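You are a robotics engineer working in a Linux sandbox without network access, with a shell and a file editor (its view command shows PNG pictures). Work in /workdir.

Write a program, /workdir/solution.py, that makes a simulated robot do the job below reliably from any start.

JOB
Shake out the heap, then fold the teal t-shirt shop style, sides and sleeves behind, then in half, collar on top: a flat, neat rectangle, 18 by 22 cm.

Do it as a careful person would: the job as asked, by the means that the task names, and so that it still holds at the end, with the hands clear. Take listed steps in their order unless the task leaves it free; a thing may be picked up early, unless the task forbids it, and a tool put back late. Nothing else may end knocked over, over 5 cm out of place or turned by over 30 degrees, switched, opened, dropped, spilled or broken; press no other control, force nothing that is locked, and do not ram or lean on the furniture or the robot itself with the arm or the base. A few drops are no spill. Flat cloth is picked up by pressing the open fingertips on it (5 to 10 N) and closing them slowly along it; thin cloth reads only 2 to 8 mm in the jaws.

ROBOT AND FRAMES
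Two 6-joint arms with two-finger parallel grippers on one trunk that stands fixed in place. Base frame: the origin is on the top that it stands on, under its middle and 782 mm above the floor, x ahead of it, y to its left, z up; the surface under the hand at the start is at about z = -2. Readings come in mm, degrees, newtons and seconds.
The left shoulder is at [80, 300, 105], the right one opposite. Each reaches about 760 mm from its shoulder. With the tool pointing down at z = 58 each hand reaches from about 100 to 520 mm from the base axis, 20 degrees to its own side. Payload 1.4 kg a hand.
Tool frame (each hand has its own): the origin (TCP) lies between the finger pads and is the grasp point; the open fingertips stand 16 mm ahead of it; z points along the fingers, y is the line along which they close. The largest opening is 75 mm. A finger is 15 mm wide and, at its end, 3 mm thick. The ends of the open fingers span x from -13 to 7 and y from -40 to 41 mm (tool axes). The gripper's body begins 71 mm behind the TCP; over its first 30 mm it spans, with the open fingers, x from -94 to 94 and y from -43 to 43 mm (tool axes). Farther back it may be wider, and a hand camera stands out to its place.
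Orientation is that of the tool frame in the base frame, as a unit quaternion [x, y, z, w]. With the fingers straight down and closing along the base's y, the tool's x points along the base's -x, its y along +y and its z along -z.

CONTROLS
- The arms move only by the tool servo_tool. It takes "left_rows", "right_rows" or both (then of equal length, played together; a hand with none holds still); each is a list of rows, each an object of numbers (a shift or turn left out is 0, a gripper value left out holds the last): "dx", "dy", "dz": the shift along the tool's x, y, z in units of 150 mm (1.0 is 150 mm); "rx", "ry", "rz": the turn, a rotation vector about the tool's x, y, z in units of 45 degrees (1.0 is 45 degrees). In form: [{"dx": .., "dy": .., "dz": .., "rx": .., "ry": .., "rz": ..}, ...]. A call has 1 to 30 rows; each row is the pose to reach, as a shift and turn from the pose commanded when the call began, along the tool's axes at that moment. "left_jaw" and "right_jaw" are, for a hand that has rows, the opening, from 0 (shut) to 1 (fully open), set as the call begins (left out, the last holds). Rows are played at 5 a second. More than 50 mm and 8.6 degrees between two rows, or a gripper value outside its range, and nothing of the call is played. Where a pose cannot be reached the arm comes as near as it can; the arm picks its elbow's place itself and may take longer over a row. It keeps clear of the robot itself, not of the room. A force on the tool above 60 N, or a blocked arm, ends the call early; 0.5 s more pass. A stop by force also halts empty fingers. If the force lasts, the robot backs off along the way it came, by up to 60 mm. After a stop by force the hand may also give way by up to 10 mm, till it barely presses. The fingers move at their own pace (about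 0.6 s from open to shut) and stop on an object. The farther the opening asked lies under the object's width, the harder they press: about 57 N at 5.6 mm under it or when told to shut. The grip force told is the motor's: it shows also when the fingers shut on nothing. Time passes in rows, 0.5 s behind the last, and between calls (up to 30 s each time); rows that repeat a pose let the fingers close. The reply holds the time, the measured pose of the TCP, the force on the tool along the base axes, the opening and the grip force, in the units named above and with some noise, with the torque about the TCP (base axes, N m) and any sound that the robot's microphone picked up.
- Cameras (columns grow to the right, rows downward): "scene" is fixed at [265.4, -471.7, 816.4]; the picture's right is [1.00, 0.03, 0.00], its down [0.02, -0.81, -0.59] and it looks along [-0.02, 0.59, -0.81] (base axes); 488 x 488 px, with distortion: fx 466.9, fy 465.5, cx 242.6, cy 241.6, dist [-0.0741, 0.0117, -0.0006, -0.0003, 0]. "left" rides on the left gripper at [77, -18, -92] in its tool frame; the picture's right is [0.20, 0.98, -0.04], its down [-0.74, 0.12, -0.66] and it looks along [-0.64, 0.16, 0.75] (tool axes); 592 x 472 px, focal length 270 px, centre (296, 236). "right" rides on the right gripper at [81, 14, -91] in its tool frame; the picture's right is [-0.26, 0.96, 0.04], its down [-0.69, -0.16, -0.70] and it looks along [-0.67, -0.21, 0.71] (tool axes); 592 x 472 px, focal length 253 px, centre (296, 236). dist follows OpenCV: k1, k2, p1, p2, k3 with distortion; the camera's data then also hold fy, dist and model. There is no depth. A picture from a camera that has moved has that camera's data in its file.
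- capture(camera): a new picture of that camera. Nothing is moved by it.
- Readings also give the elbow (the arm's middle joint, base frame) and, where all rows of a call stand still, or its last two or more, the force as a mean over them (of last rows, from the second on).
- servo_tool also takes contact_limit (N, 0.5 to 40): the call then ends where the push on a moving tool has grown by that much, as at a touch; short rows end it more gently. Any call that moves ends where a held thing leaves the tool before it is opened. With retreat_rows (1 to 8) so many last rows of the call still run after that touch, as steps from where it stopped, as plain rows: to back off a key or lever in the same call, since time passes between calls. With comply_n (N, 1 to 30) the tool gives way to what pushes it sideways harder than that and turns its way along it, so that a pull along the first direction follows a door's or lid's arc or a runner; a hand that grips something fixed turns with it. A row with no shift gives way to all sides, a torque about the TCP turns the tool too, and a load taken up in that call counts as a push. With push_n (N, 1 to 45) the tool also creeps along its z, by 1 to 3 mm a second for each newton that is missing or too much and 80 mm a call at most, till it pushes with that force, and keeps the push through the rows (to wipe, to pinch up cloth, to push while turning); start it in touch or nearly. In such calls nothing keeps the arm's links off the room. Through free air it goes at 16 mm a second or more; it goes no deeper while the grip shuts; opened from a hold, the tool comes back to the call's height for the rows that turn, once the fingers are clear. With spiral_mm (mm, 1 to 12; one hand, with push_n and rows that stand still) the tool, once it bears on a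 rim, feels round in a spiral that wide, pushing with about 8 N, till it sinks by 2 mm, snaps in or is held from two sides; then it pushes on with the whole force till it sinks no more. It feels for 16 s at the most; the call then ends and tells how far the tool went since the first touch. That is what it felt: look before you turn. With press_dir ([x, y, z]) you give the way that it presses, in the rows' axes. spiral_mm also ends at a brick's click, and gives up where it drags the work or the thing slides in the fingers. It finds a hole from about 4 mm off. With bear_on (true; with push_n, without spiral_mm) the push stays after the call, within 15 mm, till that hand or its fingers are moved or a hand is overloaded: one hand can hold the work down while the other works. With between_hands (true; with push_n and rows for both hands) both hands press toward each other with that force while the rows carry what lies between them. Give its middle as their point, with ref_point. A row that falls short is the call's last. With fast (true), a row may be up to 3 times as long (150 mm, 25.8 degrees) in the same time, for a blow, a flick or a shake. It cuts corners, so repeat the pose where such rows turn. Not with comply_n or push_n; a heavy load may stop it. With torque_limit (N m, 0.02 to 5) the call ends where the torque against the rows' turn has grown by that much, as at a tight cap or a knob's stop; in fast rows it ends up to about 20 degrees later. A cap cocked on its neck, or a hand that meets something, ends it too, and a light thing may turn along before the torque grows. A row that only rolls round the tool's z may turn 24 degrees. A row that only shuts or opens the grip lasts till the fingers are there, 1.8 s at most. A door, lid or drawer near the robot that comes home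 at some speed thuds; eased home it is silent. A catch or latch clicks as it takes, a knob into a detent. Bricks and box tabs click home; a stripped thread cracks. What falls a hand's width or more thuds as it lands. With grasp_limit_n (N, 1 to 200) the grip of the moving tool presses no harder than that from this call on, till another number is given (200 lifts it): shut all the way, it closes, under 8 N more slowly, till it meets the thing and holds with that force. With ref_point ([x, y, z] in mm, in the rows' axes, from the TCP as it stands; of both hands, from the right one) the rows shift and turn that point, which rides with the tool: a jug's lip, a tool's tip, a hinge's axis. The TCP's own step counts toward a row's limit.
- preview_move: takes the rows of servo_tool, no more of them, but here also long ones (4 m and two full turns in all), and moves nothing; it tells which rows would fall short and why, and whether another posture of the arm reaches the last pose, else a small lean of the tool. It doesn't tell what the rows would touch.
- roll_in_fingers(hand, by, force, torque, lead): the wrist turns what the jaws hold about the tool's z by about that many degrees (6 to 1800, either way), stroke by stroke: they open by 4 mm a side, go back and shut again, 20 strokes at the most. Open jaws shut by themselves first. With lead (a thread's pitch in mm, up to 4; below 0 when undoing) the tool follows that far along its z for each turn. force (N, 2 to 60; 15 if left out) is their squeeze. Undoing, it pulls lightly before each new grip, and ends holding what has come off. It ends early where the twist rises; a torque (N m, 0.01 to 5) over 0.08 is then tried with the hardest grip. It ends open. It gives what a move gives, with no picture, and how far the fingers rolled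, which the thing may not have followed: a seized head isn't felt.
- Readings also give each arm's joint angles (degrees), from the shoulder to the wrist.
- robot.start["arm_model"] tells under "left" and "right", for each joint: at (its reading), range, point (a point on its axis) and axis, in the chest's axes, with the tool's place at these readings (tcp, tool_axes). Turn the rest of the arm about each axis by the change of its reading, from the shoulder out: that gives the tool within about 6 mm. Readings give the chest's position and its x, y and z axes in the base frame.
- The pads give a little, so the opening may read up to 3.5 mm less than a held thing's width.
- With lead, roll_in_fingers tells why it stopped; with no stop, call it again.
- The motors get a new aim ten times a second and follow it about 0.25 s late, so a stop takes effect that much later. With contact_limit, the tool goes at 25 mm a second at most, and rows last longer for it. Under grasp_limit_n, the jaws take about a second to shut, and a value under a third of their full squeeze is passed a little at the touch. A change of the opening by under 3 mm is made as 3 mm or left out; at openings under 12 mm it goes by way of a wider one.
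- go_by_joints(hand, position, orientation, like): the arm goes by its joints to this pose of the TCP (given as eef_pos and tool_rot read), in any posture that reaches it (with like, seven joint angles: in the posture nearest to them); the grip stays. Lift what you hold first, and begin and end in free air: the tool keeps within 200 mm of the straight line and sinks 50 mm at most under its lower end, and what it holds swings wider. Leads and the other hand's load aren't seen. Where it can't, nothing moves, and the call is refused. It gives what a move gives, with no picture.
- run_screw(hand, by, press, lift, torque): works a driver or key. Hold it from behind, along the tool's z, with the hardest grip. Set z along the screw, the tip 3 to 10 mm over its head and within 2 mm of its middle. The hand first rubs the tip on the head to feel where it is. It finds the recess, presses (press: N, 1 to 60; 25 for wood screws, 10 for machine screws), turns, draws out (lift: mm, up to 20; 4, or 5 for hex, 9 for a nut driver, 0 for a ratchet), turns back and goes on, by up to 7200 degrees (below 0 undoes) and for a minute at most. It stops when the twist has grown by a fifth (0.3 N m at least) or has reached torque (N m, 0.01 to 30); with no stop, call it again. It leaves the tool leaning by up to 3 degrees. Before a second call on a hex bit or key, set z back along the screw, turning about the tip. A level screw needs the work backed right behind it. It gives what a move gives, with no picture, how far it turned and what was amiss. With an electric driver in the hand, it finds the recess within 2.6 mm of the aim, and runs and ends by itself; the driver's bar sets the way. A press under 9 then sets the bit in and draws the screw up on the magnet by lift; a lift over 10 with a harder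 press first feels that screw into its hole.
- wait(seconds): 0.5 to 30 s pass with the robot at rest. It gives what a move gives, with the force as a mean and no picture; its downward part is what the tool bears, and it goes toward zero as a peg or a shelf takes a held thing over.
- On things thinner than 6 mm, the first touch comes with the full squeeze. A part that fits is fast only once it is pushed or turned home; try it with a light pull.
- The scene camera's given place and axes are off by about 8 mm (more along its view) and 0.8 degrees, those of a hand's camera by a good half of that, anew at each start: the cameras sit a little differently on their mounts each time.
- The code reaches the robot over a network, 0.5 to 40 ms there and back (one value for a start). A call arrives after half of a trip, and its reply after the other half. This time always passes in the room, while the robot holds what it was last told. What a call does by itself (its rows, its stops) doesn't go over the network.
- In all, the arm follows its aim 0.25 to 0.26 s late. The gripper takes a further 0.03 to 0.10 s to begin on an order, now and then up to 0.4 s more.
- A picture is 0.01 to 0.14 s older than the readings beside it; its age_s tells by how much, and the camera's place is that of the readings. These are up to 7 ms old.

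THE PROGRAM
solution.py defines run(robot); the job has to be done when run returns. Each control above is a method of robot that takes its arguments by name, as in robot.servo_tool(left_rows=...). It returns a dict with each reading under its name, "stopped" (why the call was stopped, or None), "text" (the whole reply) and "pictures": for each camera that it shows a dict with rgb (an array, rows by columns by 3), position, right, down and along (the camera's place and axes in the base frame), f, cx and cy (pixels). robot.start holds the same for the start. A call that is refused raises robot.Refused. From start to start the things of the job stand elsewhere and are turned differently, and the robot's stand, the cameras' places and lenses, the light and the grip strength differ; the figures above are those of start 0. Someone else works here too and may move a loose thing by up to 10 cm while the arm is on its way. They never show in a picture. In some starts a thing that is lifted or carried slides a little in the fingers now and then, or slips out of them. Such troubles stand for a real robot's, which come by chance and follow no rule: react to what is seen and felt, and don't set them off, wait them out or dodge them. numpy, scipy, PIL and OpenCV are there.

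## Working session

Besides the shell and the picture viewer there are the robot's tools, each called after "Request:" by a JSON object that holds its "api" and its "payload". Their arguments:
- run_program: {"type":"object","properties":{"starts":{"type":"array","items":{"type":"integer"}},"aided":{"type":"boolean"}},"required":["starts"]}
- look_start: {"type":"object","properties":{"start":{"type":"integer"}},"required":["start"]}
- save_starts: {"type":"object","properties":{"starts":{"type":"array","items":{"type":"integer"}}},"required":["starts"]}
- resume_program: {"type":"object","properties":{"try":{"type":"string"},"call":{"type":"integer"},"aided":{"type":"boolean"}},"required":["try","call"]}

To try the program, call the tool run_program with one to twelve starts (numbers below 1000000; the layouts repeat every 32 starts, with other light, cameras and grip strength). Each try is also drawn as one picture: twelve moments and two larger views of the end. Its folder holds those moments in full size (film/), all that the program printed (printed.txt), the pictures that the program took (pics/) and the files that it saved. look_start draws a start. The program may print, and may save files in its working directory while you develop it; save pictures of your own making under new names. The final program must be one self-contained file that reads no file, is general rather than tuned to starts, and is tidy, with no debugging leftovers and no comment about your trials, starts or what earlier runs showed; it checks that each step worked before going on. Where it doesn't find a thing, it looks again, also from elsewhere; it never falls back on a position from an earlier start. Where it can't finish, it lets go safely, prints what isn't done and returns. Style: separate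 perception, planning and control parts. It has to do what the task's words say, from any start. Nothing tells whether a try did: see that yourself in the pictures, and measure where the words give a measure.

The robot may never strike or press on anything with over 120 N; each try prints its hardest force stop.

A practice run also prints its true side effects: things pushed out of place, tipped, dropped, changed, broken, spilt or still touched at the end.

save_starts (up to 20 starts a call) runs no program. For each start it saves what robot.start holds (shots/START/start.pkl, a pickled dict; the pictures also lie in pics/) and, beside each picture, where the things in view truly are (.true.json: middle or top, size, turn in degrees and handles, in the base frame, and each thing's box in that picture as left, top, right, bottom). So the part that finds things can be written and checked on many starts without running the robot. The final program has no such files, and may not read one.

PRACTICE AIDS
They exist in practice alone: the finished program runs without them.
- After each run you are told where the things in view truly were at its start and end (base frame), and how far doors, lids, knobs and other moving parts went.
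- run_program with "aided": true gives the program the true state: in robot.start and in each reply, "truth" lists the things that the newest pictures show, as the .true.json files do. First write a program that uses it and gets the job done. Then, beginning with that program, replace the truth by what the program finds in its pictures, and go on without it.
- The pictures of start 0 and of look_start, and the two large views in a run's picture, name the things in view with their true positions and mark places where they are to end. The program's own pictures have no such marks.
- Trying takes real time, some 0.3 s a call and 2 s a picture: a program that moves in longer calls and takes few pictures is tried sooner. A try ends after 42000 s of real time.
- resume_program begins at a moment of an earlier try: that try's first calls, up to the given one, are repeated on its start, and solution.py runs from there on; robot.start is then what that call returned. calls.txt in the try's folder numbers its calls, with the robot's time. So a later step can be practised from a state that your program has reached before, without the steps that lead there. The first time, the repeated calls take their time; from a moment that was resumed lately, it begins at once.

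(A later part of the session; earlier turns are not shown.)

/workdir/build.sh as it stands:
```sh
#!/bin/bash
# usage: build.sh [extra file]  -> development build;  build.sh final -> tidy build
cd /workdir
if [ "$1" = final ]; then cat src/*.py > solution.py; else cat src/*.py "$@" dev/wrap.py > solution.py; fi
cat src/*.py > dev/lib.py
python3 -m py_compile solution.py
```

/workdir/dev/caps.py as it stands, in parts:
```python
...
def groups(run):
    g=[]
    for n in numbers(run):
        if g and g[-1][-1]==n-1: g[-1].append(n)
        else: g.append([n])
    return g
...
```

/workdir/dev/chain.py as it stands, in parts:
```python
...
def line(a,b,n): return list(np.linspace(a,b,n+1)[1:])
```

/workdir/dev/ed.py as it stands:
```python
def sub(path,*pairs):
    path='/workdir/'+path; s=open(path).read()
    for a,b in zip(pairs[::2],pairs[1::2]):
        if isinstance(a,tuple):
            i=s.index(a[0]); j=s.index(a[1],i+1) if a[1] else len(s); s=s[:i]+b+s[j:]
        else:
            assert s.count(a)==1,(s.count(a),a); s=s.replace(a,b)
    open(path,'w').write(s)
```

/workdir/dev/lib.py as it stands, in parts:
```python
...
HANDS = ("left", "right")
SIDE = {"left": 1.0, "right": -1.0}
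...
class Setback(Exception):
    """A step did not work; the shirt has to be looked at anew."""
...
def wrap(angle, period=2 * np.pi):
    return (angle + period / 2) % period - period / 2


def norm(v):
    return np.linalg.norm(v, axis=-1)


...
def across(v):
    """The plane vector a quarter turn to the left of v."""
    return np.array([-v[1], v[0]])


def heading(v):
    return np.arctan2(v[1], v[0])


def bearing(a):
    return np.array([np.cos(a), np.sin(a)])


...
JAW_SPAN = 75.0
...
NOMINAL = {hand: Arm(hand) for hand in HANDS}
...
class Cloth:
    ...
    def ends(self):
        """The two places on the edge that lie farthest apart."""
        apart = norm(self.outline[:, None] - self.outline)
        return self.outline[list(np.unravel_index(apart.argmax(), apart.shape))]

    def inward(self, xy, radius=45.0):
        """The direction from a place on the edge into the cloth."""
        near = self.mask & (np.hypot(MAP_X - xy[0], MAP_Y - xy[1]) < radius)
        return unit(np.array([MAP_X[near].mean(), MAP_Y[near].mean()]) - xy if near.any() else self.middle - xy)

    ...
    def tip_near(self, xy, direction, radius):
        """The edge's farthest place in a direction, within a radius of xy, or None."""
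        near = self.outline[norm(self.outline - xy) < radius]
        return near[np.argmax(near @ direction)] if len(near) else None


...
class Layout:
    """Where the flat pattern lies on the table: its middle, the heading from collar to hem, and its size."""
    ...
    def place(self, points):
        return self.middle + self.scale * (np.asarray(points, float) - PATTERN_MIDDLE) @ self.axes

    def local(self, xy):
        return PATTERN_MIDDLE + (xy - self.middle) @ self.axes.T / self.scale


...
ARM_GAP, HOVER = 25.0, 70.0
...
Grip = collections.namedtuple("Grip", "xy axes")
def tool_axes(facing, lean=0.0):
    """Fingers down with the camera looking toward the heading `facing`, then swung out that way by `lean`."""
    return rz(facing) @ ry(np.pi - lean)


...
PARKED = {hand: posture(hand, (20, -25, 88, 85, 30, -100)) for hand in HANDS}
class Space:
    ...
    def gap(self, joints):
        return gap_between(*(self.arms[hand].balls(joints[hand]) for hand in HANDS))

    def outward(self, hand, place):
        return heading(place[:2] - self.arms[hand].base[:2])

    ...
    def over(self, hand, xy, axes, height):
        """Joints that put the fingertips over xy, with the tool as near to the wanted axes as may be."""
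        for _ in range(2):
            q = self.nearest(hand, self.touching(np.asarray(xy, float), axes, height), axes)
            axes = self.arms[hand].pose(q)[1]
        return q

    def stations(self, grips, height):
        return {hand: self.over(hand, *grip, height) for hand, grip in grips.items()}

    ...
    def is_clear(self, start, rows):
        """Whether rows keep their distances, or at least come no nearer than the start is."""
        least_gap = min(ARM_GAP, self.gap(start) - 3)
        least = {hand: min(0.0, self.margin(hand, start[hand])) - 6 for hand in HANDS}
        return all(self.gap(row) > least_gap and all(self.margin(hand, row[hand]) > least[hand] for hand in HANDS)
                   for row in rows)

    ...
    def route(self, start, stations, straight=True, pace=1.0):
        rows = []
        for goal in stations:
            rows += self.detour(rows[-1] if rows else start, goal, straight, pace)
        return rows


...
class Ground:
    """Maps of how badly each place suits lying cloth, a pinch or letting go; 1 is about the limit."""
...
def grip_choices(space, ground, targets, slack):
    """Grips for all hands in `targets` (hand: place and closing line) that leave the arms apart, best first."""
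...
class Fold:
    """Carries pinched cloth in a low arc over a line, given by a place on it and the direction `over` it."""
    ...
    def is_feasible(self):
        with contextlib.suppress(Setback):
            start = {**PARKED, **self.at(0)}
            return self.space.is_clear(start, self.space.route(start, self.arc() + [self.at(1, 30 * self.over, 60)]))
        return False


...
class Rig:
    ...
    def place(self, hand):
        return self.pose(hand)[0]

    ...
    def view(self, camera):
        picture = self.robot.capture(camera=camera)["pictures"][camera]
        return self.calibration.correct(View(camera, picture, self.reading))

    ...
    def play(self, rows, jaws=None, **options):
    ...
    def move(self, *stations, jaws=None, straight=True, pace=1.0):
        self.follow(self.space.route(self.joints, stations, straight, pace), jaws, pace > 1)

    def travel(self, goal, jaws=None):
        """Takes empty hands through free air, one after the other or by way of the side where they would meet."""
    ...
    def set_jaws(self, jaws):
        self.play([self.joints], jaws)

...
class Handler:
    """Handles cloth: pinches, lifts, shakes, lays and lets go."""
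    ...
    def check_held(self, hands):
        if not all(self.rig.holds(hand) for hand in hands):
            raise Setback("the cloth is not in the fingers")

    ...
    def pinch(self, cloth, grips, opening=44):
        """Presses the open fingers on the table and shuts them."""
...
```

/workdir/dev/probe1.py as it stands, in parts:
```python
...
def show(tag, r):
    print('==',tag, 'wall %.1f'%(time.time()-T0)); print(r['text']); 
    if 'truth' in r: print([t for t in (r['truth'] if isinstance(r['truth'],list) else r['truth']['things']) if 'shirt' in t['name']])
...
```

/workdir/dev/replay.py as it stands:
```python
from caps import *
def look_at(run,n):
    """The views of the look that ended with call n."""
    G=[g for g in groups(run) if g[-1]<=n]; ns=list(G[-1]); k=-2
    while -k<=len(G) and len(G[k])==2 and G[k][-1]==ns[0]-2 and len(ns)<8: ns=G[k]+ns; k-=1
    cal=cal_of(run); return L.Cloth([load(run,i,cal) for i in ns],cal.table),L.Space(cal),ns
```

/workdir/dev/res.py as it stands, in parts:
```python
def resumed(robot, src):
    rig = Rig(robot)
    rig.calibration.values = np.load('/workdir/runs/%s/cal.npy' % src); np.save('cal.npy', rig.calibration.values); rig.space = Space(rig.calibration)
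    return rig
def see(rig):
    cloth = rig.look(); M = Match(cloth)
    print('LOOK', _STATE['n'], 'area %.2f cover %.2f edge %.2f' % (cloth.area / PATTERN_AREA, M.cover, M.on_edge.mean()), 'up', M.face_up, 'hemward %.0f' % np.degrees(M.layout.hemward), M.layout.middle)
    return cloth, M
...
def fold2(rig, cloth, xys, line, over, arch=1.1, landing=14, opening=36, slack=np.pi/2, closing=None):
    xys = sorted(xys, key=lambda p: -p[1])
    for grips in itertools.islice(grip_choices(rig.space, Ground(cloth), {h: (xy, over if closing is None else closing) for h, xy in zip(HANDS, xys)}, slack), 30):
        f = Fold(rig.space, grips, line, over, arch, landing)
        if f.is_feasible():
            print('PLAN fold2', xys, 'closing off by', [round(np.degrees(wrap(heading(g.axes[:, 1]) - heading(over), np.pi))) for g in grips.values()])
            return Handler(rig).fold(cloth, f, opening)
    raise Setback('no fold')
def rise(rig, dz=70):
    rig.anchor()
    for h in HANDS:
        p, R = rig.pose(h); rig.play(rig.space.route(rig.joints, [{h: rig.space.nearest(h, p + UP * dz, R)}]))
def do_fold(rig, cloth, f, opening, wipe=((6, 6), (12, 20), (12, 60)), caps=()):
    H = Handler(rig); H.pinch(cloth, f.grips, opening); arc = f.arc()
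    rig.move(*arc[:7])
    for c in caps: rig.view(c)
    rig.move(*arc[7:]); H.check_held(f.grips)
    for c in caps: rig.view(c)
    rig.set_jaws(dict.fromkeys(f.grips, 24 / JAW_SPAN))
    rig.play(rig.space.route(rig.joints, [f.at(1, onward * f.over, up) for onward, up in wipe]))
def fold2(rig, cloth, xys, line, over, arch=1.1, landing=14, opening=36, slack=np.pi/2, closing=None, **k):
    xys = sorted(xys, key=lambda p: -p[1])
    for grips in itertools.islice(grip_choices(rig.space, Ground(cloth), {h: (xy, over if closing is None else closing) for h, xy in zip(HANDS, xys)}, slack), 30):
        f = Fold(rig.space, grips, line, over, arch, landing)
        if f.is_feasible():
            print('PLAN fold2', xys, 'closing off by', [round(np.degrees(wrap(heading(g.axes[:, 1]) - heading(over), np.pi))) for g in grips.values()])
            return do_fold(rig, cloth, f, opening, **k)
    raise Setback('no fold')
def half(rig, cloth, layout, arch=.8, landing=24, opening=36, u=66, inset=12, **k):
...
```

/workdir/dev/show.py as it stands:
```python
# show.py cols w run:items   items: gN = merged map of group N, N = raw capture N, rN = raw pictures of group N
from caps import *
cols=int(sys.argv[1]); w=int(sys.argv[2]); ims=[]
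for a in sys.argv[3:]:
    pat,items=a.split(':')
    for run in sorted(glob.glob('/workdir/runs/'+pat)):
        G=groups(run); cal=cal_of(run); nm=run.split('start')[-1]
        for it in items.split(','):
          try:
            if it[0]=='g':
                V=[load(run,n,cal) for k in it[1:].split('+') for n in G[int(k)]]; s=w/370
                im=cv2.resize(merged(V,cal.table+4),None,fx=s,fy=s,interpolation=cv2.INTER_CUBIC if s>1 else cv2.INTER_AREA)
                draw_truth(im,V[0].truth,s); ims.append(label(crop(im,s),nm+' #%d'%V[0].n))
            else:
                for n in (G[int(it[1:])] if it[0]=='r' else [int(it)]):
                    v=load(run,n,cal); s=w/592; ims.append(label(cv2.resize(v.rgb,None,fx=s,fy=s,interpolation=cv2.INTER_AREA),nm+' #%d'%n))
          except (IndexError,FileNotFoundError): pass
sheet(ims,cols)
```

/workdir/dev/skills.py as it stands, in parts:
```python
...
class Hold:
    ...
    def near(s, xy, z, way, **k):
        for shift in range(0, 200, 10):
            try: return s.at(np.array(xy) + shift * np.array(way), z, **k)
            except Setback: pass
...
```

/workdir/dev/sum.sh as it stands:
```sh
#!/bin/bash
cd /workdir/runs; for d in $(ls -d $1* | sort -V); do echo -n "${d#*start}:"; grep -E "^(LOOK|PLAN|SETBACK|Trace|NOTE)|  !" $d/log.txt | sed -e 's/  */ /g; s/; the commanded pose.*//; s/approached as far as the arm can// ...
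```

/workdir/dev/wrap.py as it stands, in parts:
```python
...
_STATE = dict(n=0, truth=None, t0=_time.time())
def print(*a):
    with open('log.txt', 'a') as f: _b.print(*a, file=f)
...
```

View /workdir/view/m.jpg

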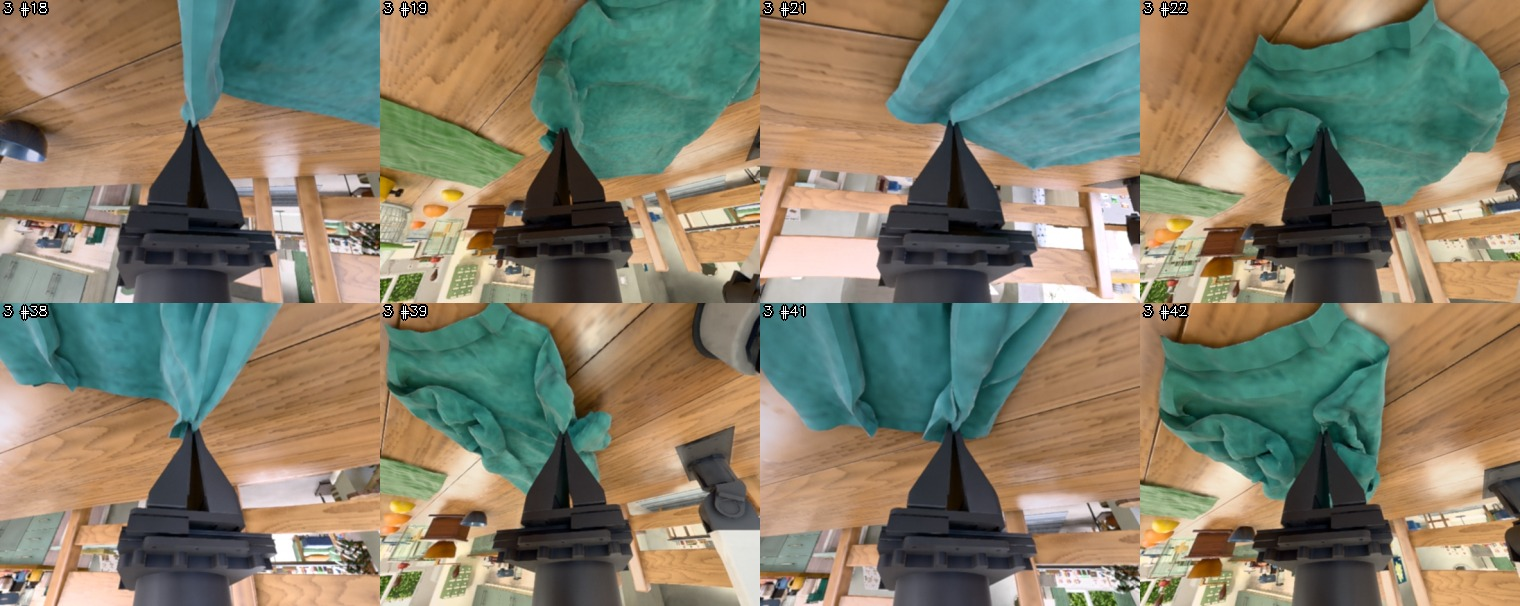

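```bash
cd /workdir && cat >> dev/res.py <<'E'
def side(rig, cloth, Y, s, pts, line, path, stretch=10, opening=28, inset=3, shake=None, caps=()):
    """path: rows of (share of the way to the mirrored place, extra inward mm, height)."""
    S = rig.space; over = -s * Y.axes[0]; along = Y.axes[1]; H = Handler(rig)
    tips = [cloth.outline[norm(cloth.outline - Y.place((s * u, v))).argmin()] for u, v in pts]
    T = [(tips[0] + inset * over, over, -1, line[0]), (tips[1] + (inset + 3) * cloth.inward(tips[1]), cloth.inward(tips[1]), 1, line[1])]
    T = dict(zip(HANDS, sorted(T, key=lambda t: -t[0][1])))
    for grips in itertools.islice(grip_choices(S, Ground(cloth), {h: t[:2] for h, t in T.items()}, np.pi / 2), 30):
        def at(share, extra, z):
            return {h: S.over(h, g.xy + over * (2 * share * (Y.place((s * T[h][3], 0)) - g.xy) @ over + extra) + along * T[h][2] * stretch / 2, g.axes, z) for h, g in grips.items()}
        try:
            st = [at(*p) for p in path]; s0 = S.stations(grips, 10)
            if S.is_clear(s0, S.route(s0, st)): break
        except Setback: pass
    else: raise Setback('no side')
    print('PLAN side', {h: Y.local(g.xy) for h, g in grips.items()}, [round(np.degrees(wrap(heading(g.axes[:, 1]) - heading(over), np.pi))) for g in grips.values()])
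    H.pinch(cloth, grips, opening); top = int(np.argmax([p[2] for p in path]))
    rig.move(*st[:top + 1])
    if shake:
        a, b = (at(path[top][0], path[top][1] + k * shake, path[top][2]) for k in (1, -.3)); rig.move(*[a, b] * 3, st[top], pace=3)
    for c in caps: rig.view(c)
    rig.move(*st[top + 1:], pace=.5); H.check_held(HANDS)
    for c in caps: rig.view(c)
    rig.set_jaws(dict.fromkeys(HANDS, 24 / JAW_SPAN)); z = path[-1][2]
    rig.play(S.route(rig.joints, [at(1, 6, z + 6), at(1, 12, z + 20), at(1, 12, z + 60)]))
E
cat > dev/e.py <<'E'
def run(robot):
    rig = resumed(robot, '018_start3'); rise(rig); cloth, M = see(rig); Y = M.layout; out = Y.axes[0]
    path = [(0, -5, 12), (.1, 0, 50), (.5, 0, 110), (.5, 35, 150), (.5, 0, 110), (.5, -5, 90), (.75, 0, 60), (.92, 0, 35), (1, 0, 14)]
    for s in (-1, 1):
        side(rig, cloth, Y, s, [(170, 20), (150, 385)], (102, 96), path, shake=30, caps=('right',)); cloth, M = see(rig)
E
./build.sh dev/res.py dev/e.py
```

```text
(no output)
```

Request:
{"api": "resume_program", "payload": {"try": "021_start3", "call": 160, "aided": true}}

```text
start 3: the program ran to its end; ended at 237 s after 48 calls; force stops 0; side effects: none; picture: runs/024_start3/film.png
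truly, at the start (base frame, mm): teal t-shirt middle [401.0, 243.0, 26.0], its own corners (two of the hem, then the upper outer ends) [[421.0, 250.0, 1.0], [451.0, 286.0, 28.0], [434.0, 326.0, 0.0], [367.0, 203.0, 0.0]], the middle of its top edge [345.0, 316.0, 5.0], 20% lying open; green napkin middle [671.0, -177.0, -1.0], its own corners [[808.0, -311.0, -1.0], [807.0, -51.0, 0.0], [544.0, -48.0, -1.0], [545.0, -309.0, 0.0]], 100% lying open
truly, at the end (base frame, mm): teal t-shirt middle [301.0, 7.0, 9.0], its own corners (two of the hem, then the upper outer ends) [[395.0, 210.0, 10.0], [440.0, 173.0, 18.0], [329.0, -137.0, 10.0], [145.0, -25.0, 7.0]], the middle of its top edge [179.0, -143.0, 1.0], 50% lying open; green napkin middle [668.0, -183.0, -1.0], its own corners [[813.0, -308.0, -1.0], [795.0, -48.0, 0.0], [532.0, -64.0, 0.0], [550.0, -323.0, 0.0]], 100% lying open
```

```bash
cd /workdir/dev; ./sum.sh 024; grep PLAN ../runs/024*/log.txt; python3 zoom.py 3 500 '024_start3:-2+'; cp ../view/m.jpg ../view/a.jpg;  python3 show.py 4 380 024_start3:$(python3 -c "
from caps import *
print(','.join(str(g[0]) for g in groups('/workdir/runs/024_start3') if len(g)==1))"); cat > vcat.py <<'E'
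import cv2,numpy as np
I=[cv2.imread('/workdir/view/%s.jpg'%n) for n in 'am']; w=max(i.shape[1] for i in I)
cv2.imwrite('/workdir/view/m.jpg',np.vstack([np.pad(i,((0,0),(0,w-i.shape[1]),(0,0))) for i in I]))
E
python3 vcat.py
```

```text
3: #10[.91 F 58] side #29[.73 F 58] side #48[.51 N 56]
PLAN side {'left': array([-157.9,   22.5]), 'right': array([-147.7,  374.4])} [-30, -62]
PLAN side {'left': array([152.4,  18.6]), 'right': array([126.5, 368.1])} [0, 44]
```

View /workdir/view/m.jpg

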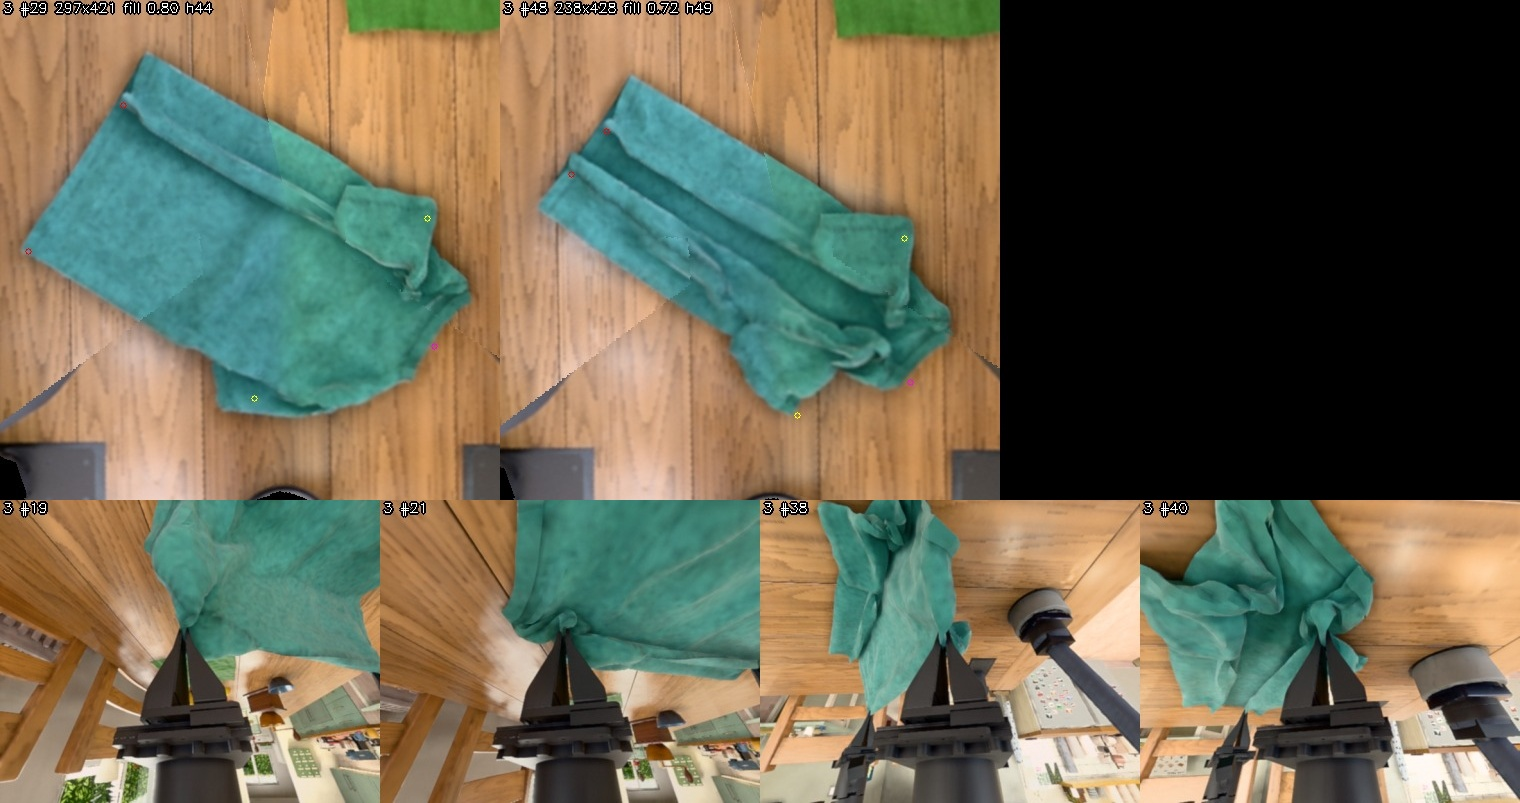

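```bash
cd /workdir && cat >> dev/res.py <<'E'
def fold1(rig, cloth, xy, line, over, arch=.6, landing=14, opening=28, hands=HANDS, slack=np.pi/2, **k):
    for hand in sorted(hands, key=lambda h: norm(xy - NOMINAL[h].base[:2])):
        for grips in itertools.islice(grip_choices(rig.space, Ground(cloth), {hand: (xy, over)}, slack), 8):
            f = Fold(rig.space, grips, line, over, arch, landing)
            if f.is_feasible():
                print('PLAN fold', hand, xy, 'closing off by %.0f' % np.degrees(wrap(heading(grips[hand].axes[:, 1]) - heading(over), np.pi)))
                return do_fold(rig, cloth, f, opening, **k)
    raise Setback('no fold')
def strip(cloth, hemward):
    """Layout of a strip from its long sides."""
    Y = Layout(cloth.middle, hemward)
    for _ in range(2):
        loc = Y.local(cloth.outline); loc[:, 1] -= loc[:, 1].min(); n = cloth.normals @ Y.axes[0]; F = []
        for s in (1, -1):
            k = (s * n > .9) & (loc[:, 1] > 20) & (loc[:, 1] < 220); F.append(np.polyfit(loc[k, 1] - 215, loc[k, 0], 1))
        a, b = np.mean(F, 0); loc = Y.local(cloth.outline)
        Y = Layout(Y.place((b, 215 + np.percentile(loc[:, 1], 4))), Y.hemward - a)
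    print('strip', Y.middle, np.degrees(Y.hemward), 'width hem %.0f mid %.0f' % (np.polyval(F[0] - F[1], -215), np.polyval(F[0] - F[1], 0)))
    return Y
E
cat > dev/e.py <<'E'
def run(robot):
    rig = resumed(robot, '018_start3'); cloth, M = see(rig); Y = strip(cloth, np.radians(56))
    for s in (-1, 1):
        out = s * Y.axes[0]; tip = cloth.tip_near(Y.place((s * 120, 310)), out, 90); print('tip', Y.local(tip))
        fold1(rig, cloth, tip - 8 * out, Y.place(((Y.local(tip)[0] - s * 8 - s * 45) / 2, 0)), -out, arch=.9, landing=20); cloth, M = see(rig)
E
./build.sh dev/res.py dev/e.py; tail -1 runs/024_start3/calls.txt
```

```text
208 236.6 s capture
```

Request:
{"api": "resume_program", "payload": {"try": "024_start3", "call": 208, "aided": true}}

```text
start 3: the program ran to its end; ended at 273 s after 38 calls; force stops 0; side effects: none; picture: runs/025_start3/film.png
truly, at the start (base frame, mm): teal t-shirt middle [401.0, 243.0, 26.0], its own corners (two of the hem, then the upper outer ends) [[421.0, 250.0, 1.0], [451.0, 286.0, 28.0], [434.0, 326.0, 0.0], [367.0, 203.0, 0.0]], the middle of its top edge [345.0, 316.0, 5.0], 20% lying open; green napkin middle [671.0, -177.0, -1.0], its own corners [[808.0, -311.0, -1.0], [807.0, -51.0, 0.0], [544.0, -48.0, -1.0], [545.0, -309.0, 0.0]], 100% lying open
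truly, at the end (base frame, mm): teal t-shirt middle [308.0, 4.0, 9.0], its own corners (two of the hem, then the upper outer ends) [[401.0, 209.0, 10.0], [440.0, 173.0, 18.0], [236.0, -75.0, 28.0], [305.0, -107.0, 29.0]], the middle of its top edge [178.0, -145.0, 1.0], 44% lying open; green napkin middle [668.0, -183.0, -1.0], its own corners [[813.0, -308.0, -1.0], [795.0, -48.0, 0.0], [532.0, -64.0, 0.0], [550.0, -323.0, 0.0]], 100% lying open
```

```bash
cd /workdir/dev; grep -v "^  #" ../runs/025*/log.txt; python3 zoom.py 3 500 '025_start3:-2+'; tail -1 ../runs/025_start3/calls.txt
```

```text
LOOK 8 area 0.52 cover 0.51 edge 0.30 up None hemward 55 [366.4 -21.3]
strip [315.3  18. ] 57.47310731223977 width hem 168 mid 180
tip [-111.8  330.2]
PLAN fold right [ 340.8 -134.9] closing off by -0
LOOK 23 area 0.51 cover 0.51 edge 0.31 up None hemward 56 [367.8 -21. ]
tip [130.1 317.5]
PLAN fold right [157.3  -2.7] closing off by 0
LOOK 38 area 0.45 cover 0.44 edge 0.29 up None hemward 58 [379.8 -29.9]
246 272.6 s capture
```

View /workdir/view/m.jpg

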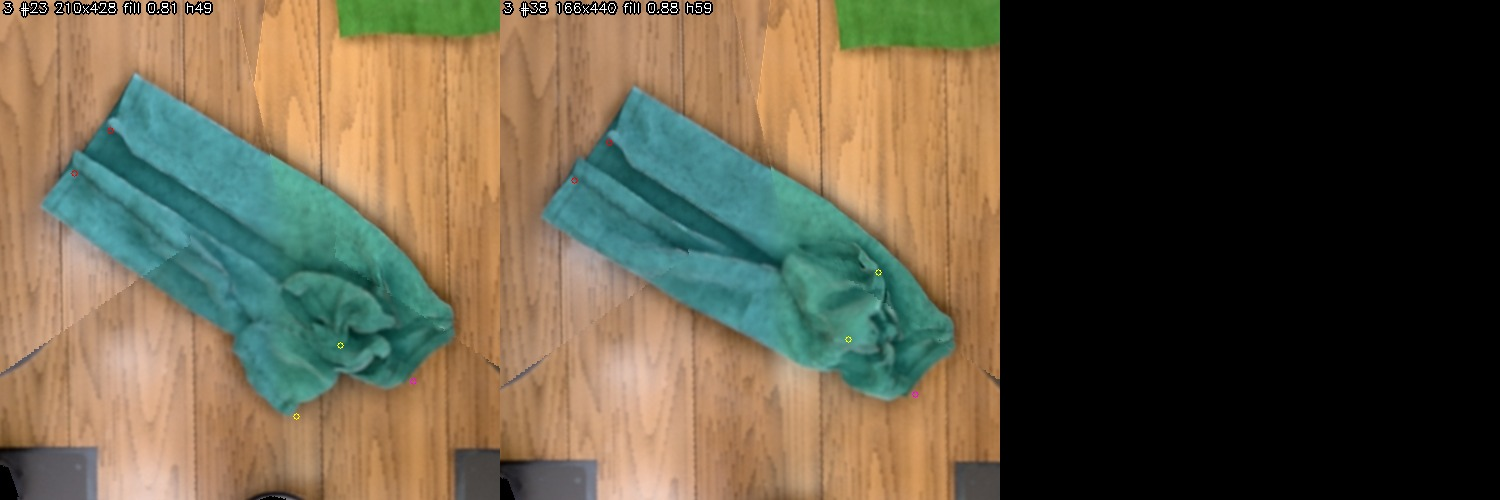

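```bash
cd /workdir && cat >> dev/res.py <<'E'
def pat(rig, hand, xys, z=10, opening=40, lean=45, stroke=0):
    S = rig.space
    for k, xy in enumerate(xys):
        f = S.outward(hand, xy); R = tool_axes(f, np.radians(lean)); st = lambda h, d=0: {hand: S.over(hand, xy + (35 + d) * bearing(f), R, h)}
        if k == 0: rig.travel({**PARKED, **st(80)}, {hand: opening / 75})
        rig.move(st(60), st(35), st(20), st(z), st(z)); rig.move(st(60))
E
cat > dev/e.py <<'E'
def run(robot):
    rig = resumed(robot, '018_start3'); cloth, M = see(rig); Y = strip(cloth, np.radians(56))
    pat(rig, 'right', [Y.place(p) for p in [(-30, 290), (0, 290), (30, 290), (0, 350)]], z=9); cloth, M = see(rig)
    half(rig, cloth, Y, u=10, inset=4, opening=28, arch=.7); cloth, M = see(rig)
    pat(rig, 'right', [Y.place(p) for p in [(-40, 130), (0, 130), (40, 130), (0, 190), (0, 60)]], z=14); cloth, M = see(rig)
E
./build.sh dev/res.py dev/e.py
```

```text
(no output)
```

Request:
{"api": "resume_program", "payload": {"try": "025_start3", "call": 246, "aided": true}}

```text
start 3: the program ran to its end; ended at 325 s after 55 calls; force stops 0; side effects: none; picture: runs/026_start3/film.png
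truly, at the start (base frame, mm): teal t-shirt middle [401.0, 243.0, 26.0], its own corners (two of the hem, then the upper outer ends) [[421.0, 250.0, 1.0], [451.0, 286.0, 28.0], [434.0, 326.0, 0.0], [367.0, 203.0, 0.0]], the middle of its top edge [345.0, 316.0, 5.0], 20% lying open; green napkin middle [671.0, -177.0, -1.0], its own corners [[808.0, -311.0, -1.0], [807.0, -51.0, 0.0], [544.0, -48.0, -1.0], [545.0, -309.0, 0.0]], 100% lying open
truly, at the end (base frame, mm): teal t-shirt middle [363.0, 98.0, 14.0], its own corners (two of the hem, then the upper outer ends) [[401.0, 207.0, 9.0], [444.0, 165.0, 7.0], [345.0, 120.0, 20.0], [367.0, 23.0, 17.0]], the middle of its top edge [401.0, 206.0, 28.0], 25% lying open; green napkin middle [668.0, -183.0, -1.0], its own corners [[813.0, -308.0, -1.0], [795.0, -48.0, 0.0], [532.0, -64.0, 0.0], [550.0, -323.0, 0.0]], 100% lying open
```

```bash
cd /workdir/dev; sed -e 's/ w[0-9]* l.*r\[/ r[/; s/|.*\]//' ../runs/026*/log.txt | awk '!/35[3-8]\] F|32[0-9]\] F|3[0-9][0-9]\] F/' | cut -c1-90; python3 zoom.py 3 500 '026_start3:-3+'; tail -1 ../runs/026_start3/calls.txt
```

```text
LOOK 8 area 0.45 cover 0.44 edge 0.28 up None hemward 58 [379.9 -29.6]
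strip [323.5  16.8] 59.14852894233714 width hem 167 mid 164
  #9 t278.7 r[331 -53 83] F[2 2 0] w40.0  0.44 55
  #10 t280.3 r[331 -53 14] F[-1 0 3] w40.0  0.44 55
  #11 t281.2 r[332 -53 63] F[-1 1 -2] w40.0  0.44 55
  #12 t282.7 r[306 -36 15] F[-1 -1 2] w40.0  0.44 55
  #13 t283.6 r[304 -38 63] F[-1 -1 -2] w40.0  0.45 55
  #14 t285.2 r[278 -21 16] F[-1 -0 3] w40.0  0.45 55
  #15 t286.1 r[278 -22 62] F[0 -1 -1] w40.0  0.45 55
  #16 t287.8 r[277 -88 16] F[-1 -0 4] w40.0  0.45 42
  #17 t288.7 r[274 -89 65] F[-0 -1 -1] w40.0  0.45 47
LOOK 23 area 0.46 cover 0.45 edge 0.30 up None hemward 58 [378.6 -27.7]
PLAN one left
LOOK 38 area 0.21 cover 0.21 edge 0.23 up None hemward 146 [453.4  -8.4]
  #39 t309.8 r[420 79 86] F[1 -0 1] w40.0  0.25 49
  #40 t311.4 r[422 80 21] F[-1 -1 3] w40.0  0.24 48
  #41 t312.1 r[421 80 61] F[-2 -0 -1] w40.0  0.25 48
  #42 t313.6 r[388 103 22] F[-2 -1 3] w40.0  0.24 44
  #43 t314.4 r[386 100 61] F[-0 -0 -2] w40.0  0.25 46
  #44 t315.9 r[353 123 22] F[0 0 3] w40.0  0.24 43
  #45 t316.6 r[351 121 62] F[0 -0 -2] w40.0  0.25 45
  #46 t318.3 r[360 52 24] F[-2 -2 4] w40.0  0.24 43
  #47 t319.1 r[356 47 61] F[2 1 -2] w40.0  0.25 43
  #48 t321.0 r[425 161 22] F[-0 -1 2] w40.0  0.25 43
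  #49 t321.7 r[423 160 60] F[-0 -0 -1] w40.0  0.25 43
LOOK 55 area 0.21 cover 0.20 edge 0.23 up None hemward 56 [374. -23.]
301 325.1 s capture
```

View /workdir/view/m.jpg

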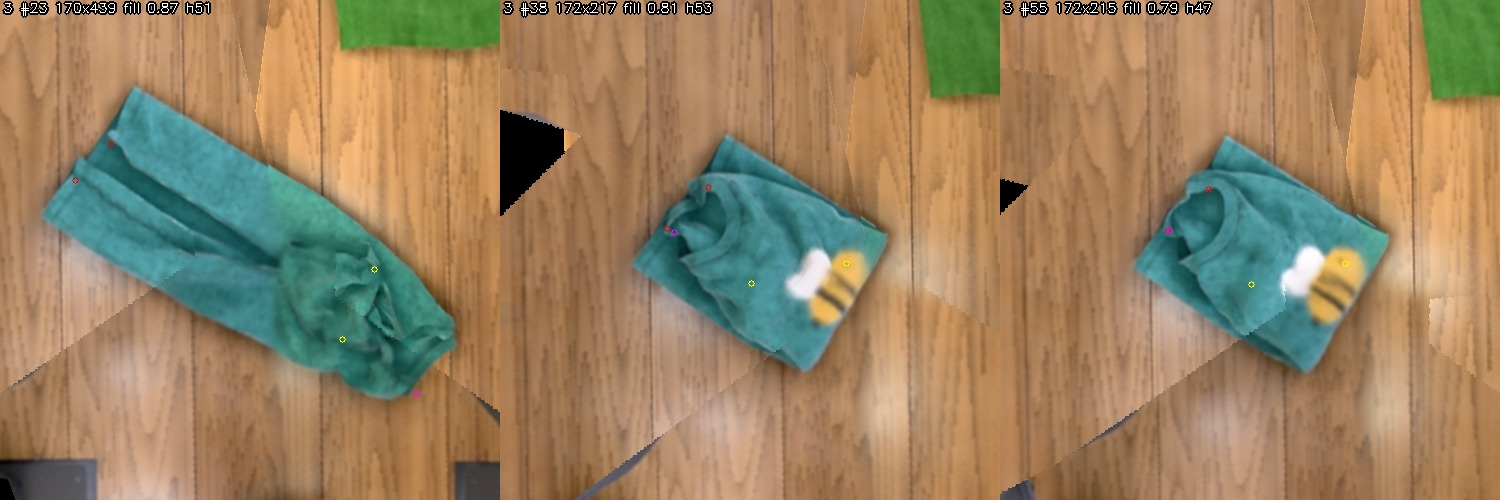

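```bash
cd /workdir && python3 - <<'E'
import sys; sys.path.insert(0,'dev')
from ed import sub
sub('dev/res.py',"rig.play(S.route(rig.joints, [at(1, 6, z + 6), at(1, 12, z + 20), at(1, 12, z + 60)]))","sh, x = path[-1][:2]; d = 1 if sh else -1; rig.play(S.route(rig.joints, [at(sh, x + 6 * d, z + 6), at(sh, x + 12 * d, z + 20), at(sh, x + 12 * d, z + 60)]))")
E
cat > dev/e.py <<'E'
def run(robot):
    rig = resumed(robot, '018_start3'); rise(rig); cloth, M = see(rig); Y = M.layout
    path = [(0, -5, 12), (0, 12, 50), (0, 55, 110), (0, 90, 150), (0, 50, 115), (0, 45, 95), (0, 80, 60), (0, 105, 35), (0, 112, 20), (0, 60, 20), (0, 0, 12), (0, -25, 8)]
    for s in (-1, 1):
        side(rig, cloth, Y, s, [(170, 20), (150, 385)], (102, 96), path, shake=30, stretch=4); cloth, M = see(rig); Y = M.layout
    out = Y.axes[0]; near = lambda uv: cloth.outline[norm(cloth.outline - Y.place(uv)).argmin()]
    for s in (-1, 1):
        fold2(rig, cloth, [near((s * 170, 20)) - 3 * s * out, near((s * 235, 268)) - 3 * s * out], Y.place((s * 102, 0)), -s * out, opening=28, arch=.9); cloth, M = see(rig)
E
./build.sh dev/res.py dev/e.py
```

```text
(no output)
```

Request:
{"api": "resume_program", "payload": {"try": "021_start3", "call": 160, "aided": true}}

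```text
start 3: the program ran to its end; ended at 281 s after 88 calls; force stops 0; side effects: none; picture: runs/027_start3/film.png
truly, at the start (base frame, mm): teal t-shirt middle [401.0, 243.0, 26.0], its own corners (two of the hem, then the upper outer ends) [[421.0, 250.0, 1.0], [451.0, 286.0, 28.0], [434.0, 326.0, 0.0], [367.0, 203.0, 0.0]], the middle of its top edge [345.0, 316.0, 5.0], 20% lying open; green napkin middle [671.0, -177.0, -1.0], its own corners [[808.0, -311.0, -1.0], [807.0, -51.0, 0.0], [544.0, -48.0, -1.0], [545.0, -309.0, 0.0]], 100% lying open
truly, at the end (base frame, mm): teal t-shirt middle [328.0, 3.0, 8.0], its own corners (two of the hem, then the upper outer ends) [[408.0, 209.0, 10.0], [464.0, 165.0, 14.0], [349.0, -79.0, 33.0], [282.0, -58.0, 11.0]], the middle of its top edge [218.0, -162.0, 1.0], 56% lying open; green napkin middle [668.0, -183.0, -1.0], its own corners [[813.0, -308.0, -1.0], [795.0, -48.0, 0.0], [532.0, -64.0, 0.0], [550.0, -323.0, 0.0]], 100% lying open
truly, parts that move: lantern switch turns from 0 (shut) to 60 (open) degrees: 0 at the start, 0 to 0 on the way, 0 at the end; coffee mill crank turns from 0 (shut) to 360 (open) degrees: 0 at the start, 0 to 0 on the way, 0 at the end
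```

```bash
cd /workdir/dev; grep -v "^  #" ../runs/027*/log.txt | cut -c1-150 | head -12; H=300 python3 zoom.py 4 380 '027_start3:-4+'; tail -1 ../runs/027_start3/calls.txt
```

```text
LOOK 10 area 0.89 cover 0.91 edge 0.69 up False hemward 59 [330.7  17.6]
PLAN side {'left': array([-158.6,   21.3]), 'right': array([-144.3,  375.2])} [-30, -63]
LOOK 33 area 0.92 cover 0.94 edge 0.78 up False hemward 58 [354.2  -2.8]
PLAN side {'left': array([158.3,  18.8]), 'right': array([140.2, 371. ])} [0, 58]
LOOK 56 area 0.94 cover 0.94 edge 0.72 up False hemward 59 [333.3   8.7]
PLAN fold2 [array([563.5,  96.7]), array([ 465. , -142.8])] closing off by [-30, 0]
LOOK 72 area 0.76 cover 0.76 edge 0.48 up False hemward 58 [340.2   8.6]
PLAN fold2 [array([311.4, 247.3]), array([126.1,  50.4])] closing off by [0, 15]
LOOK 88 area 0.58 cover 0.57 edge 0.31 up None hemward 62 [290.1  31.5]
248 281.5 s capture
```

View /workdir/view/m.jpg

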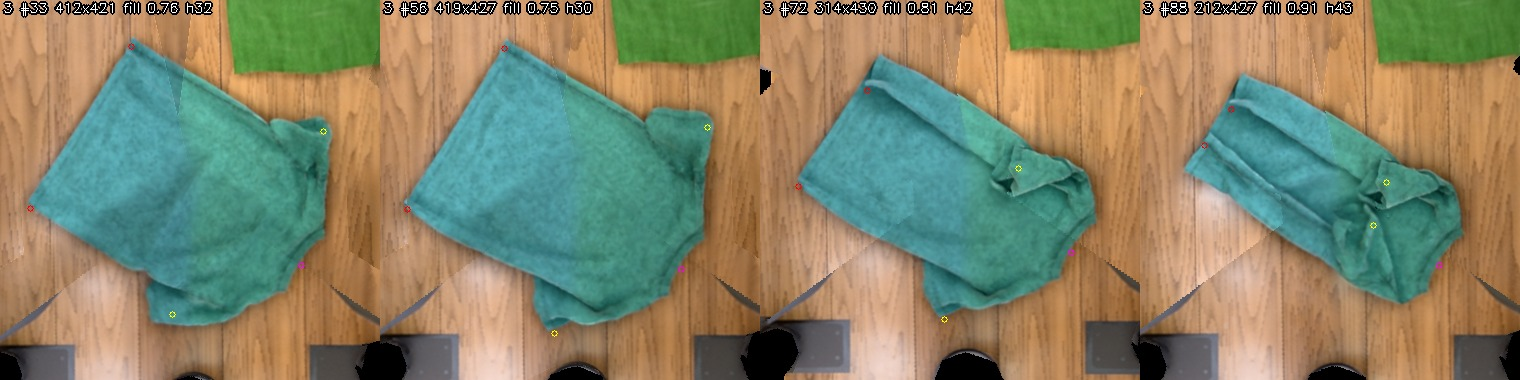

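```bash
cd /workdir && cat >> dev/res.py <<'E'
def through(rig, cloth, Y, s, pts, starts, ends, arch=(1.1, .8), opening=26, inset=3, landing=(10, 14), pitch=0, caps=()):
    S = rig.space; over = -s * Y.axes[0]; H = Handler(rig); m = np.array([s, 1])
    tips = [cloth.outline[norm(cloth.outline - Y.place(m * p)).argmin()] for p in pts]
    T = [(tips[0] + inset * over, over, 0), (tips[1] + 7 * cloth.inward(tips[1]), over, 1)]
    T = dict(zip(HANDS, sorted(T, key=lambda t: -t[0][1])))
    for grips in itertools.islice(grip_choices(S, Ground(cloth), {h: t[:2] for h, t in T.items()}, np.pi / 2), 30):
        def at(share, extra=0, rise=0):
            J = {}
            for h, g in grips.items():
                k = T[h][2]; a, b = Y.place(m * starts[k]), Y.place(m * ends[k]); ang = share * np.pi
                R = Rotation.from_rotvec(np.radians(pitch) * share * np.r_[across(over), 0]).as_matrix() @ g.axes
                J[h] = S.over(h, a + (b - a) * (1 - np.cos(ang)) / 2 + extra * over, R, 8 + (landing[k] - 8) * share + arch[k] * norm(b - a) / 2 * np.sin(ang) + rise)
            return J
        try:
            st = [at(p) for p in np.linspace(0, 1, 15)]; s0 = S.stations(grips, 10)
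            if S.is_clear(s0, S.route(s0, st)): break
        except Setback: pass
    else: raise Setback('no side')
    print('PLAN through', {h: Y.local(g.xy) for h, g in grips.items()}, [round(np.degrees(wrap(heading(g.axes[:, 1]) - heading(over), np.pi))) for g in grips.values()])
    H.pinch(cloth, grips, opening); rig.move(*st); H.check_held(HANDS)
    for c in caps: rig.view(c)
    rig.set_jaws(dict.fromkeys(HANDS, 22 / JAW_SPAN))
    rig.play(S.route(rig.joints, [at(1, 8, 2), at(1, 20, 10), at(1, 22, 60)]))
E
cat > dev/e.py <<'E'
def run(robot):
    rig = resumed(robot, '018_start3'); cloth, M = see(rig); Y = M.layout
    for s in (-1, 1):
        through(rig, cloth, Y, s, [(170, 18), (290, 310)], [(158, 15), (243, 306)], [(48, 15), (-25, 306)]); cloth, M = see(rig)
    Y = strip(cloth, Y.hemward)
    half(rig, cloth, Y, u=10, inset=4, opening=28, arch=.7, landing=20); cloth, M = see(rig)
E
./build.sh dev/res.py dev/e.py
```

```text
(no output)
```

Request:
{"api": "resume_program", "payload": {"try": "027_start3", "call": 216, "aided": true}}

```text
start 3: the program ran to its end; ended at 312 s after 53 calls; force stops 0; side effects: none; picture: runs/028_start3/film.png
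truly, at the start (base frame, mm): teal t-shirt middle [401.0, 243.0, 26.0], its own corners (two of the hem, then the upper outer ends) [[421.0, 250.0, 1.0], [451.0, 286.0, 28.0], [434.0, 326.0, 0.0], [367.0, 203.0, 0.0]], the middle of its top edge [345.0, 316.0, 5.0], 20% lying open; green napkin middle [671.0, -177.0, -1.0], its own corners [[808.0, -311.0, -1.0], [807.0, -51.0, 0.0], [544.0, -48.0, -1.0], [545.0, -309.0, 0.0]], 100% lying open
truly, at the end (base frame, mm): teal t-shirt middle [377.0, 99.0, 16.0], its own corners (two of the hem, then the upper outer ends) [[413.0, 212.0, 14.0], [449.0, 189.0, 15.0], [336.0, 113.0, 22.0], [364.0, 31.0, 17.0]], the middle of its top edge [417.0, 199.0, 28.0], 26% lying open; green napkin middle [668.0, -183.0, -1.0], its own corners [[813.0, -308.0, -1.0], [795.0, -48.0, 0.0], [532.0, -64.0, 0.0], [550.0, -323.0, 0.0]], 100% lying open
truly, parts that move: lantern switch turns from 0 (shut) to 60 (open) degrees: 0 at the start, 0 to 0 on the way, 0 at the end; coffee mill crank turns from 0 (shut) to 360 (open) degrees: 0 at the start, 0 to 0 on the way, 0 at the end
```

```bash
cd /workdir/dev; grep -v "^  #" ../runs/028*/log.txt | cut -c1-150 | head -12; python3 zoom.py 3 500 '028_start3:-3+'; tail -1 ../runs/028_start3/calls.txt
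```

```text
LOOK 8 area 0.94 cover 0.94 edge 0.71 up False hemward 59 [333.6   8.5]
PLAN through {'left': array([-151.9,   19.7]), 'right': array([-210.2,  326.2])} [-30, 0]
LOOK 23 area 0.75 cover 0.74 edge 0.48 up False hemward 61 [350.6   4. ]
PLAN through {'left': array([139.7,  20.5]), 'right': array([198.3, 294.6])} [0, 15]
LOOK 38 area 0.51 cover 0.49 edge 0.28 up None hemward 61 [280.3  50.2]
strip [340.5  17.2] 60.61462390052441 width hem 171 mid 174
PLAN one left
LOOK 53 area 0.23 cover 0.22 edge 0.22 up None hemward 151 [480.6   5.3]
269 311.6 s capture
```

View /workdir/view/m.jpg

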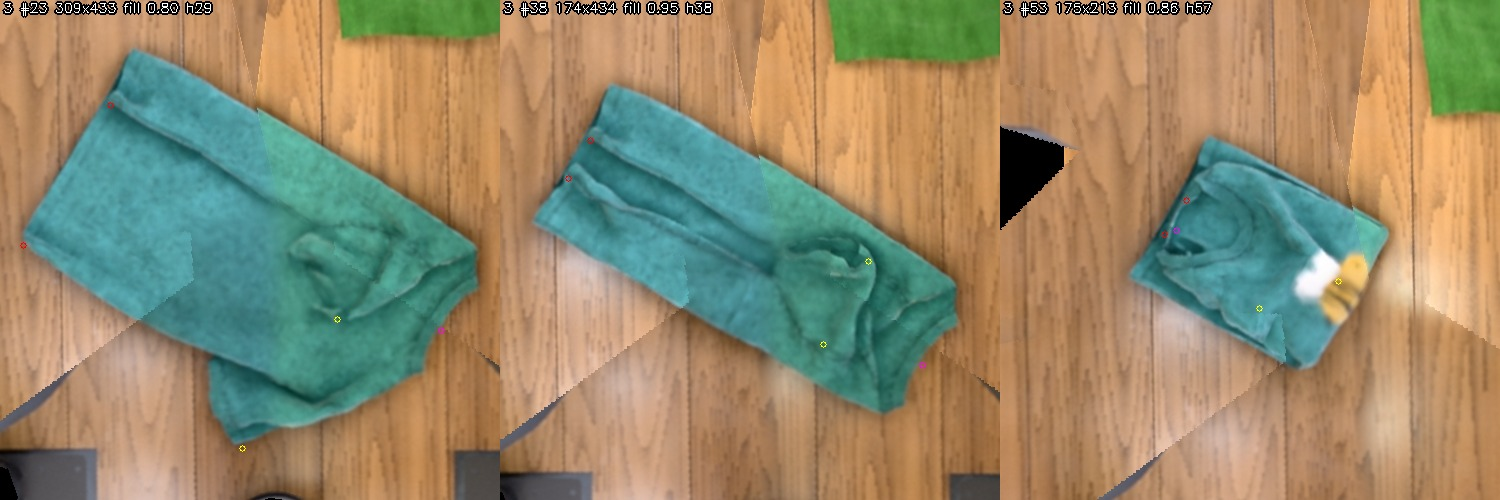

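```bash
cd /workdir && cat >> dev/res.py <<'E'
def sideview(rig, xy):
    S = rig.space
    for h in HANDS:
        f = S.outward(h, xy) + (0 if h == 'right' else -.5); p = xy - (190 if h == 'right' else 160) * bearing(f)
        rig.travel({**PARKED, h: S.over(h, p, tool_axes(f, .45), 90)}, {h: 1.0}); rig.move({h: S.over(h, p, tool_axes(f, .45), 35)}); rig.view(h); print('SIDE', _STATE['n'])
        rig.move({h: S.over(h, p, tool_axes(f, .45), 110)})
def half2(rig, cloth, layout, arch=.6, landing=20, opening=26, u=66, inset=4, stretch=8, beyond=0, pitch=0, hands=2, rollout=0):
    S = rig.space; loc = layout.local(cloth.outline); over = -layout.axes[1]; H = Handler(rig)
    hem = np.median(loc[(loc[:, 1] < 60) & (abs(loc[:, 0]) < 50), 1]); top = loc[:, 1].max(); line = layout.place((0, (hem + top - beyond) / 2))
    edge = lambda u: cloth.outline[np.argmin(abs(loc[:, 0] - u) + 1e3 * (loc[:, 1] < 300))]
    def options():
        if hands == 2:
            for lean, twist in itertools.product(np.radians([20, 25, 30, 35, 40, 45]), np.radians([0, 15, -15, 30, -30])):
                yield {h: Grip(edge(SIDE[h] * u) + inset * over, tool_axes(layout.hemward - SIDE[h] * (np.pi / 2 - twist), lean)) for h in HANDS}
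        else:
            for h in HANDS[::-1]: yield from itertools.islice(grip_choices(S, Ground(cloth), {h: (edge(0) + inset * over, over)}, np.pi / 4), 8)
    for grips in options():
        def at(share, extra=0, rise=0):
            J = {}
            for h, g in grips.items():
                r = (line - g.xy) @ over; ang = share * np.pi
                R = Rotation.from_rotvec(np.radians(pitch) * share * np.r_[across(over), 0]).as_matrix() @ g.axes
                J[h] = S.over(h, g.xy + over * (r * (1 - np.cos(ang)) + extra) + (hands == 2) * SIDE[h] * layout.axes[0] * stretch / 2 * min(1, 5 * share), R, 8 + (landing - 8) * share + arch * r * np.sin(ang) + rise)
            return J
        try:
            st = [at(p) for p in np.linspace(0, 1, 21)]; s0 = {**PARKED, **st[0]}
            if S.gap(s0) > ARM_GAP + 2 and S.gap({**PARKED, **S.stations(grips, HOVER)}) > ARM_GAP + 2 and S.is_clear(s0, S.route(s0, st)): break
        except Setback: pass
    else: raise Setback('no half')
    print('PLAN half', {h: (np.degrees(np.arccos(-g.axes[2, 2])).round(), np.degrees(wrap(heading(g.axes[:, 1]) - heading(over), np.pi)).round()) for h, g in grips.items()})
    H.pinch(cloth, grips, opening); rig.move(*st[:11]); rig.view('scene'); rig.move(*st[11:]); H.check_held(grips)
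    rig.set_jaws(dict.fromkeys(grips, 22 / JAW_SPAN))
    rig.play(S.route(rig.joints, [at(1, 8, 0), at(1, 22, 4), at(1, 26, 60)]))
E
cat > dev/e.py <<'E'
def run(robot):
    rig = resumed(robot, '018_start3'); cloth, M = see(rig); Y = strip(cloth, np.radians(60))
    half2(rig, cloth, Y); cloth, M = see(rig); sideview(rig, cloth.middle)
E
cat > dev/after.sh <<'E'
cd /workdir/dev; R=$(ls ../runs | tail -1); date; echo $R; grep -vE "^(  #|SIDE)" ../runs/$R/log.txt | cut -c1-150 | head -12; tail -1 ../runs/$R/calls.txt
H=${H:-170} python3 zoom.py 4 380 "$R:${1:--1}"; cp ../view/m.jpg ../view/a.jpg
python3 show.py 4 476 $R:$(grep ^SIDE ../runs/$R/log.txt | cut -d' ' -f2 | paste -sd,)
python3 - <<'P'
import cv2,numpy as np
I=[cv2.imread('/workdir/view/%s.jpg'%n) for n in 'am']; I=[i[:,:np.flatnonzero(i.mean((0,2))>8).max()] for i in I]; h=max(i.shape[0] for i in I)
cv2.imwrite('/workdir/view/m.jpg',np.hstack([np.pad(i,((0,h-i.shape[0]),(0,0),(0,0))) for i in I]))
P
E
./build.sh dev/res.py dev/e.py
```

```text
(no output)
```

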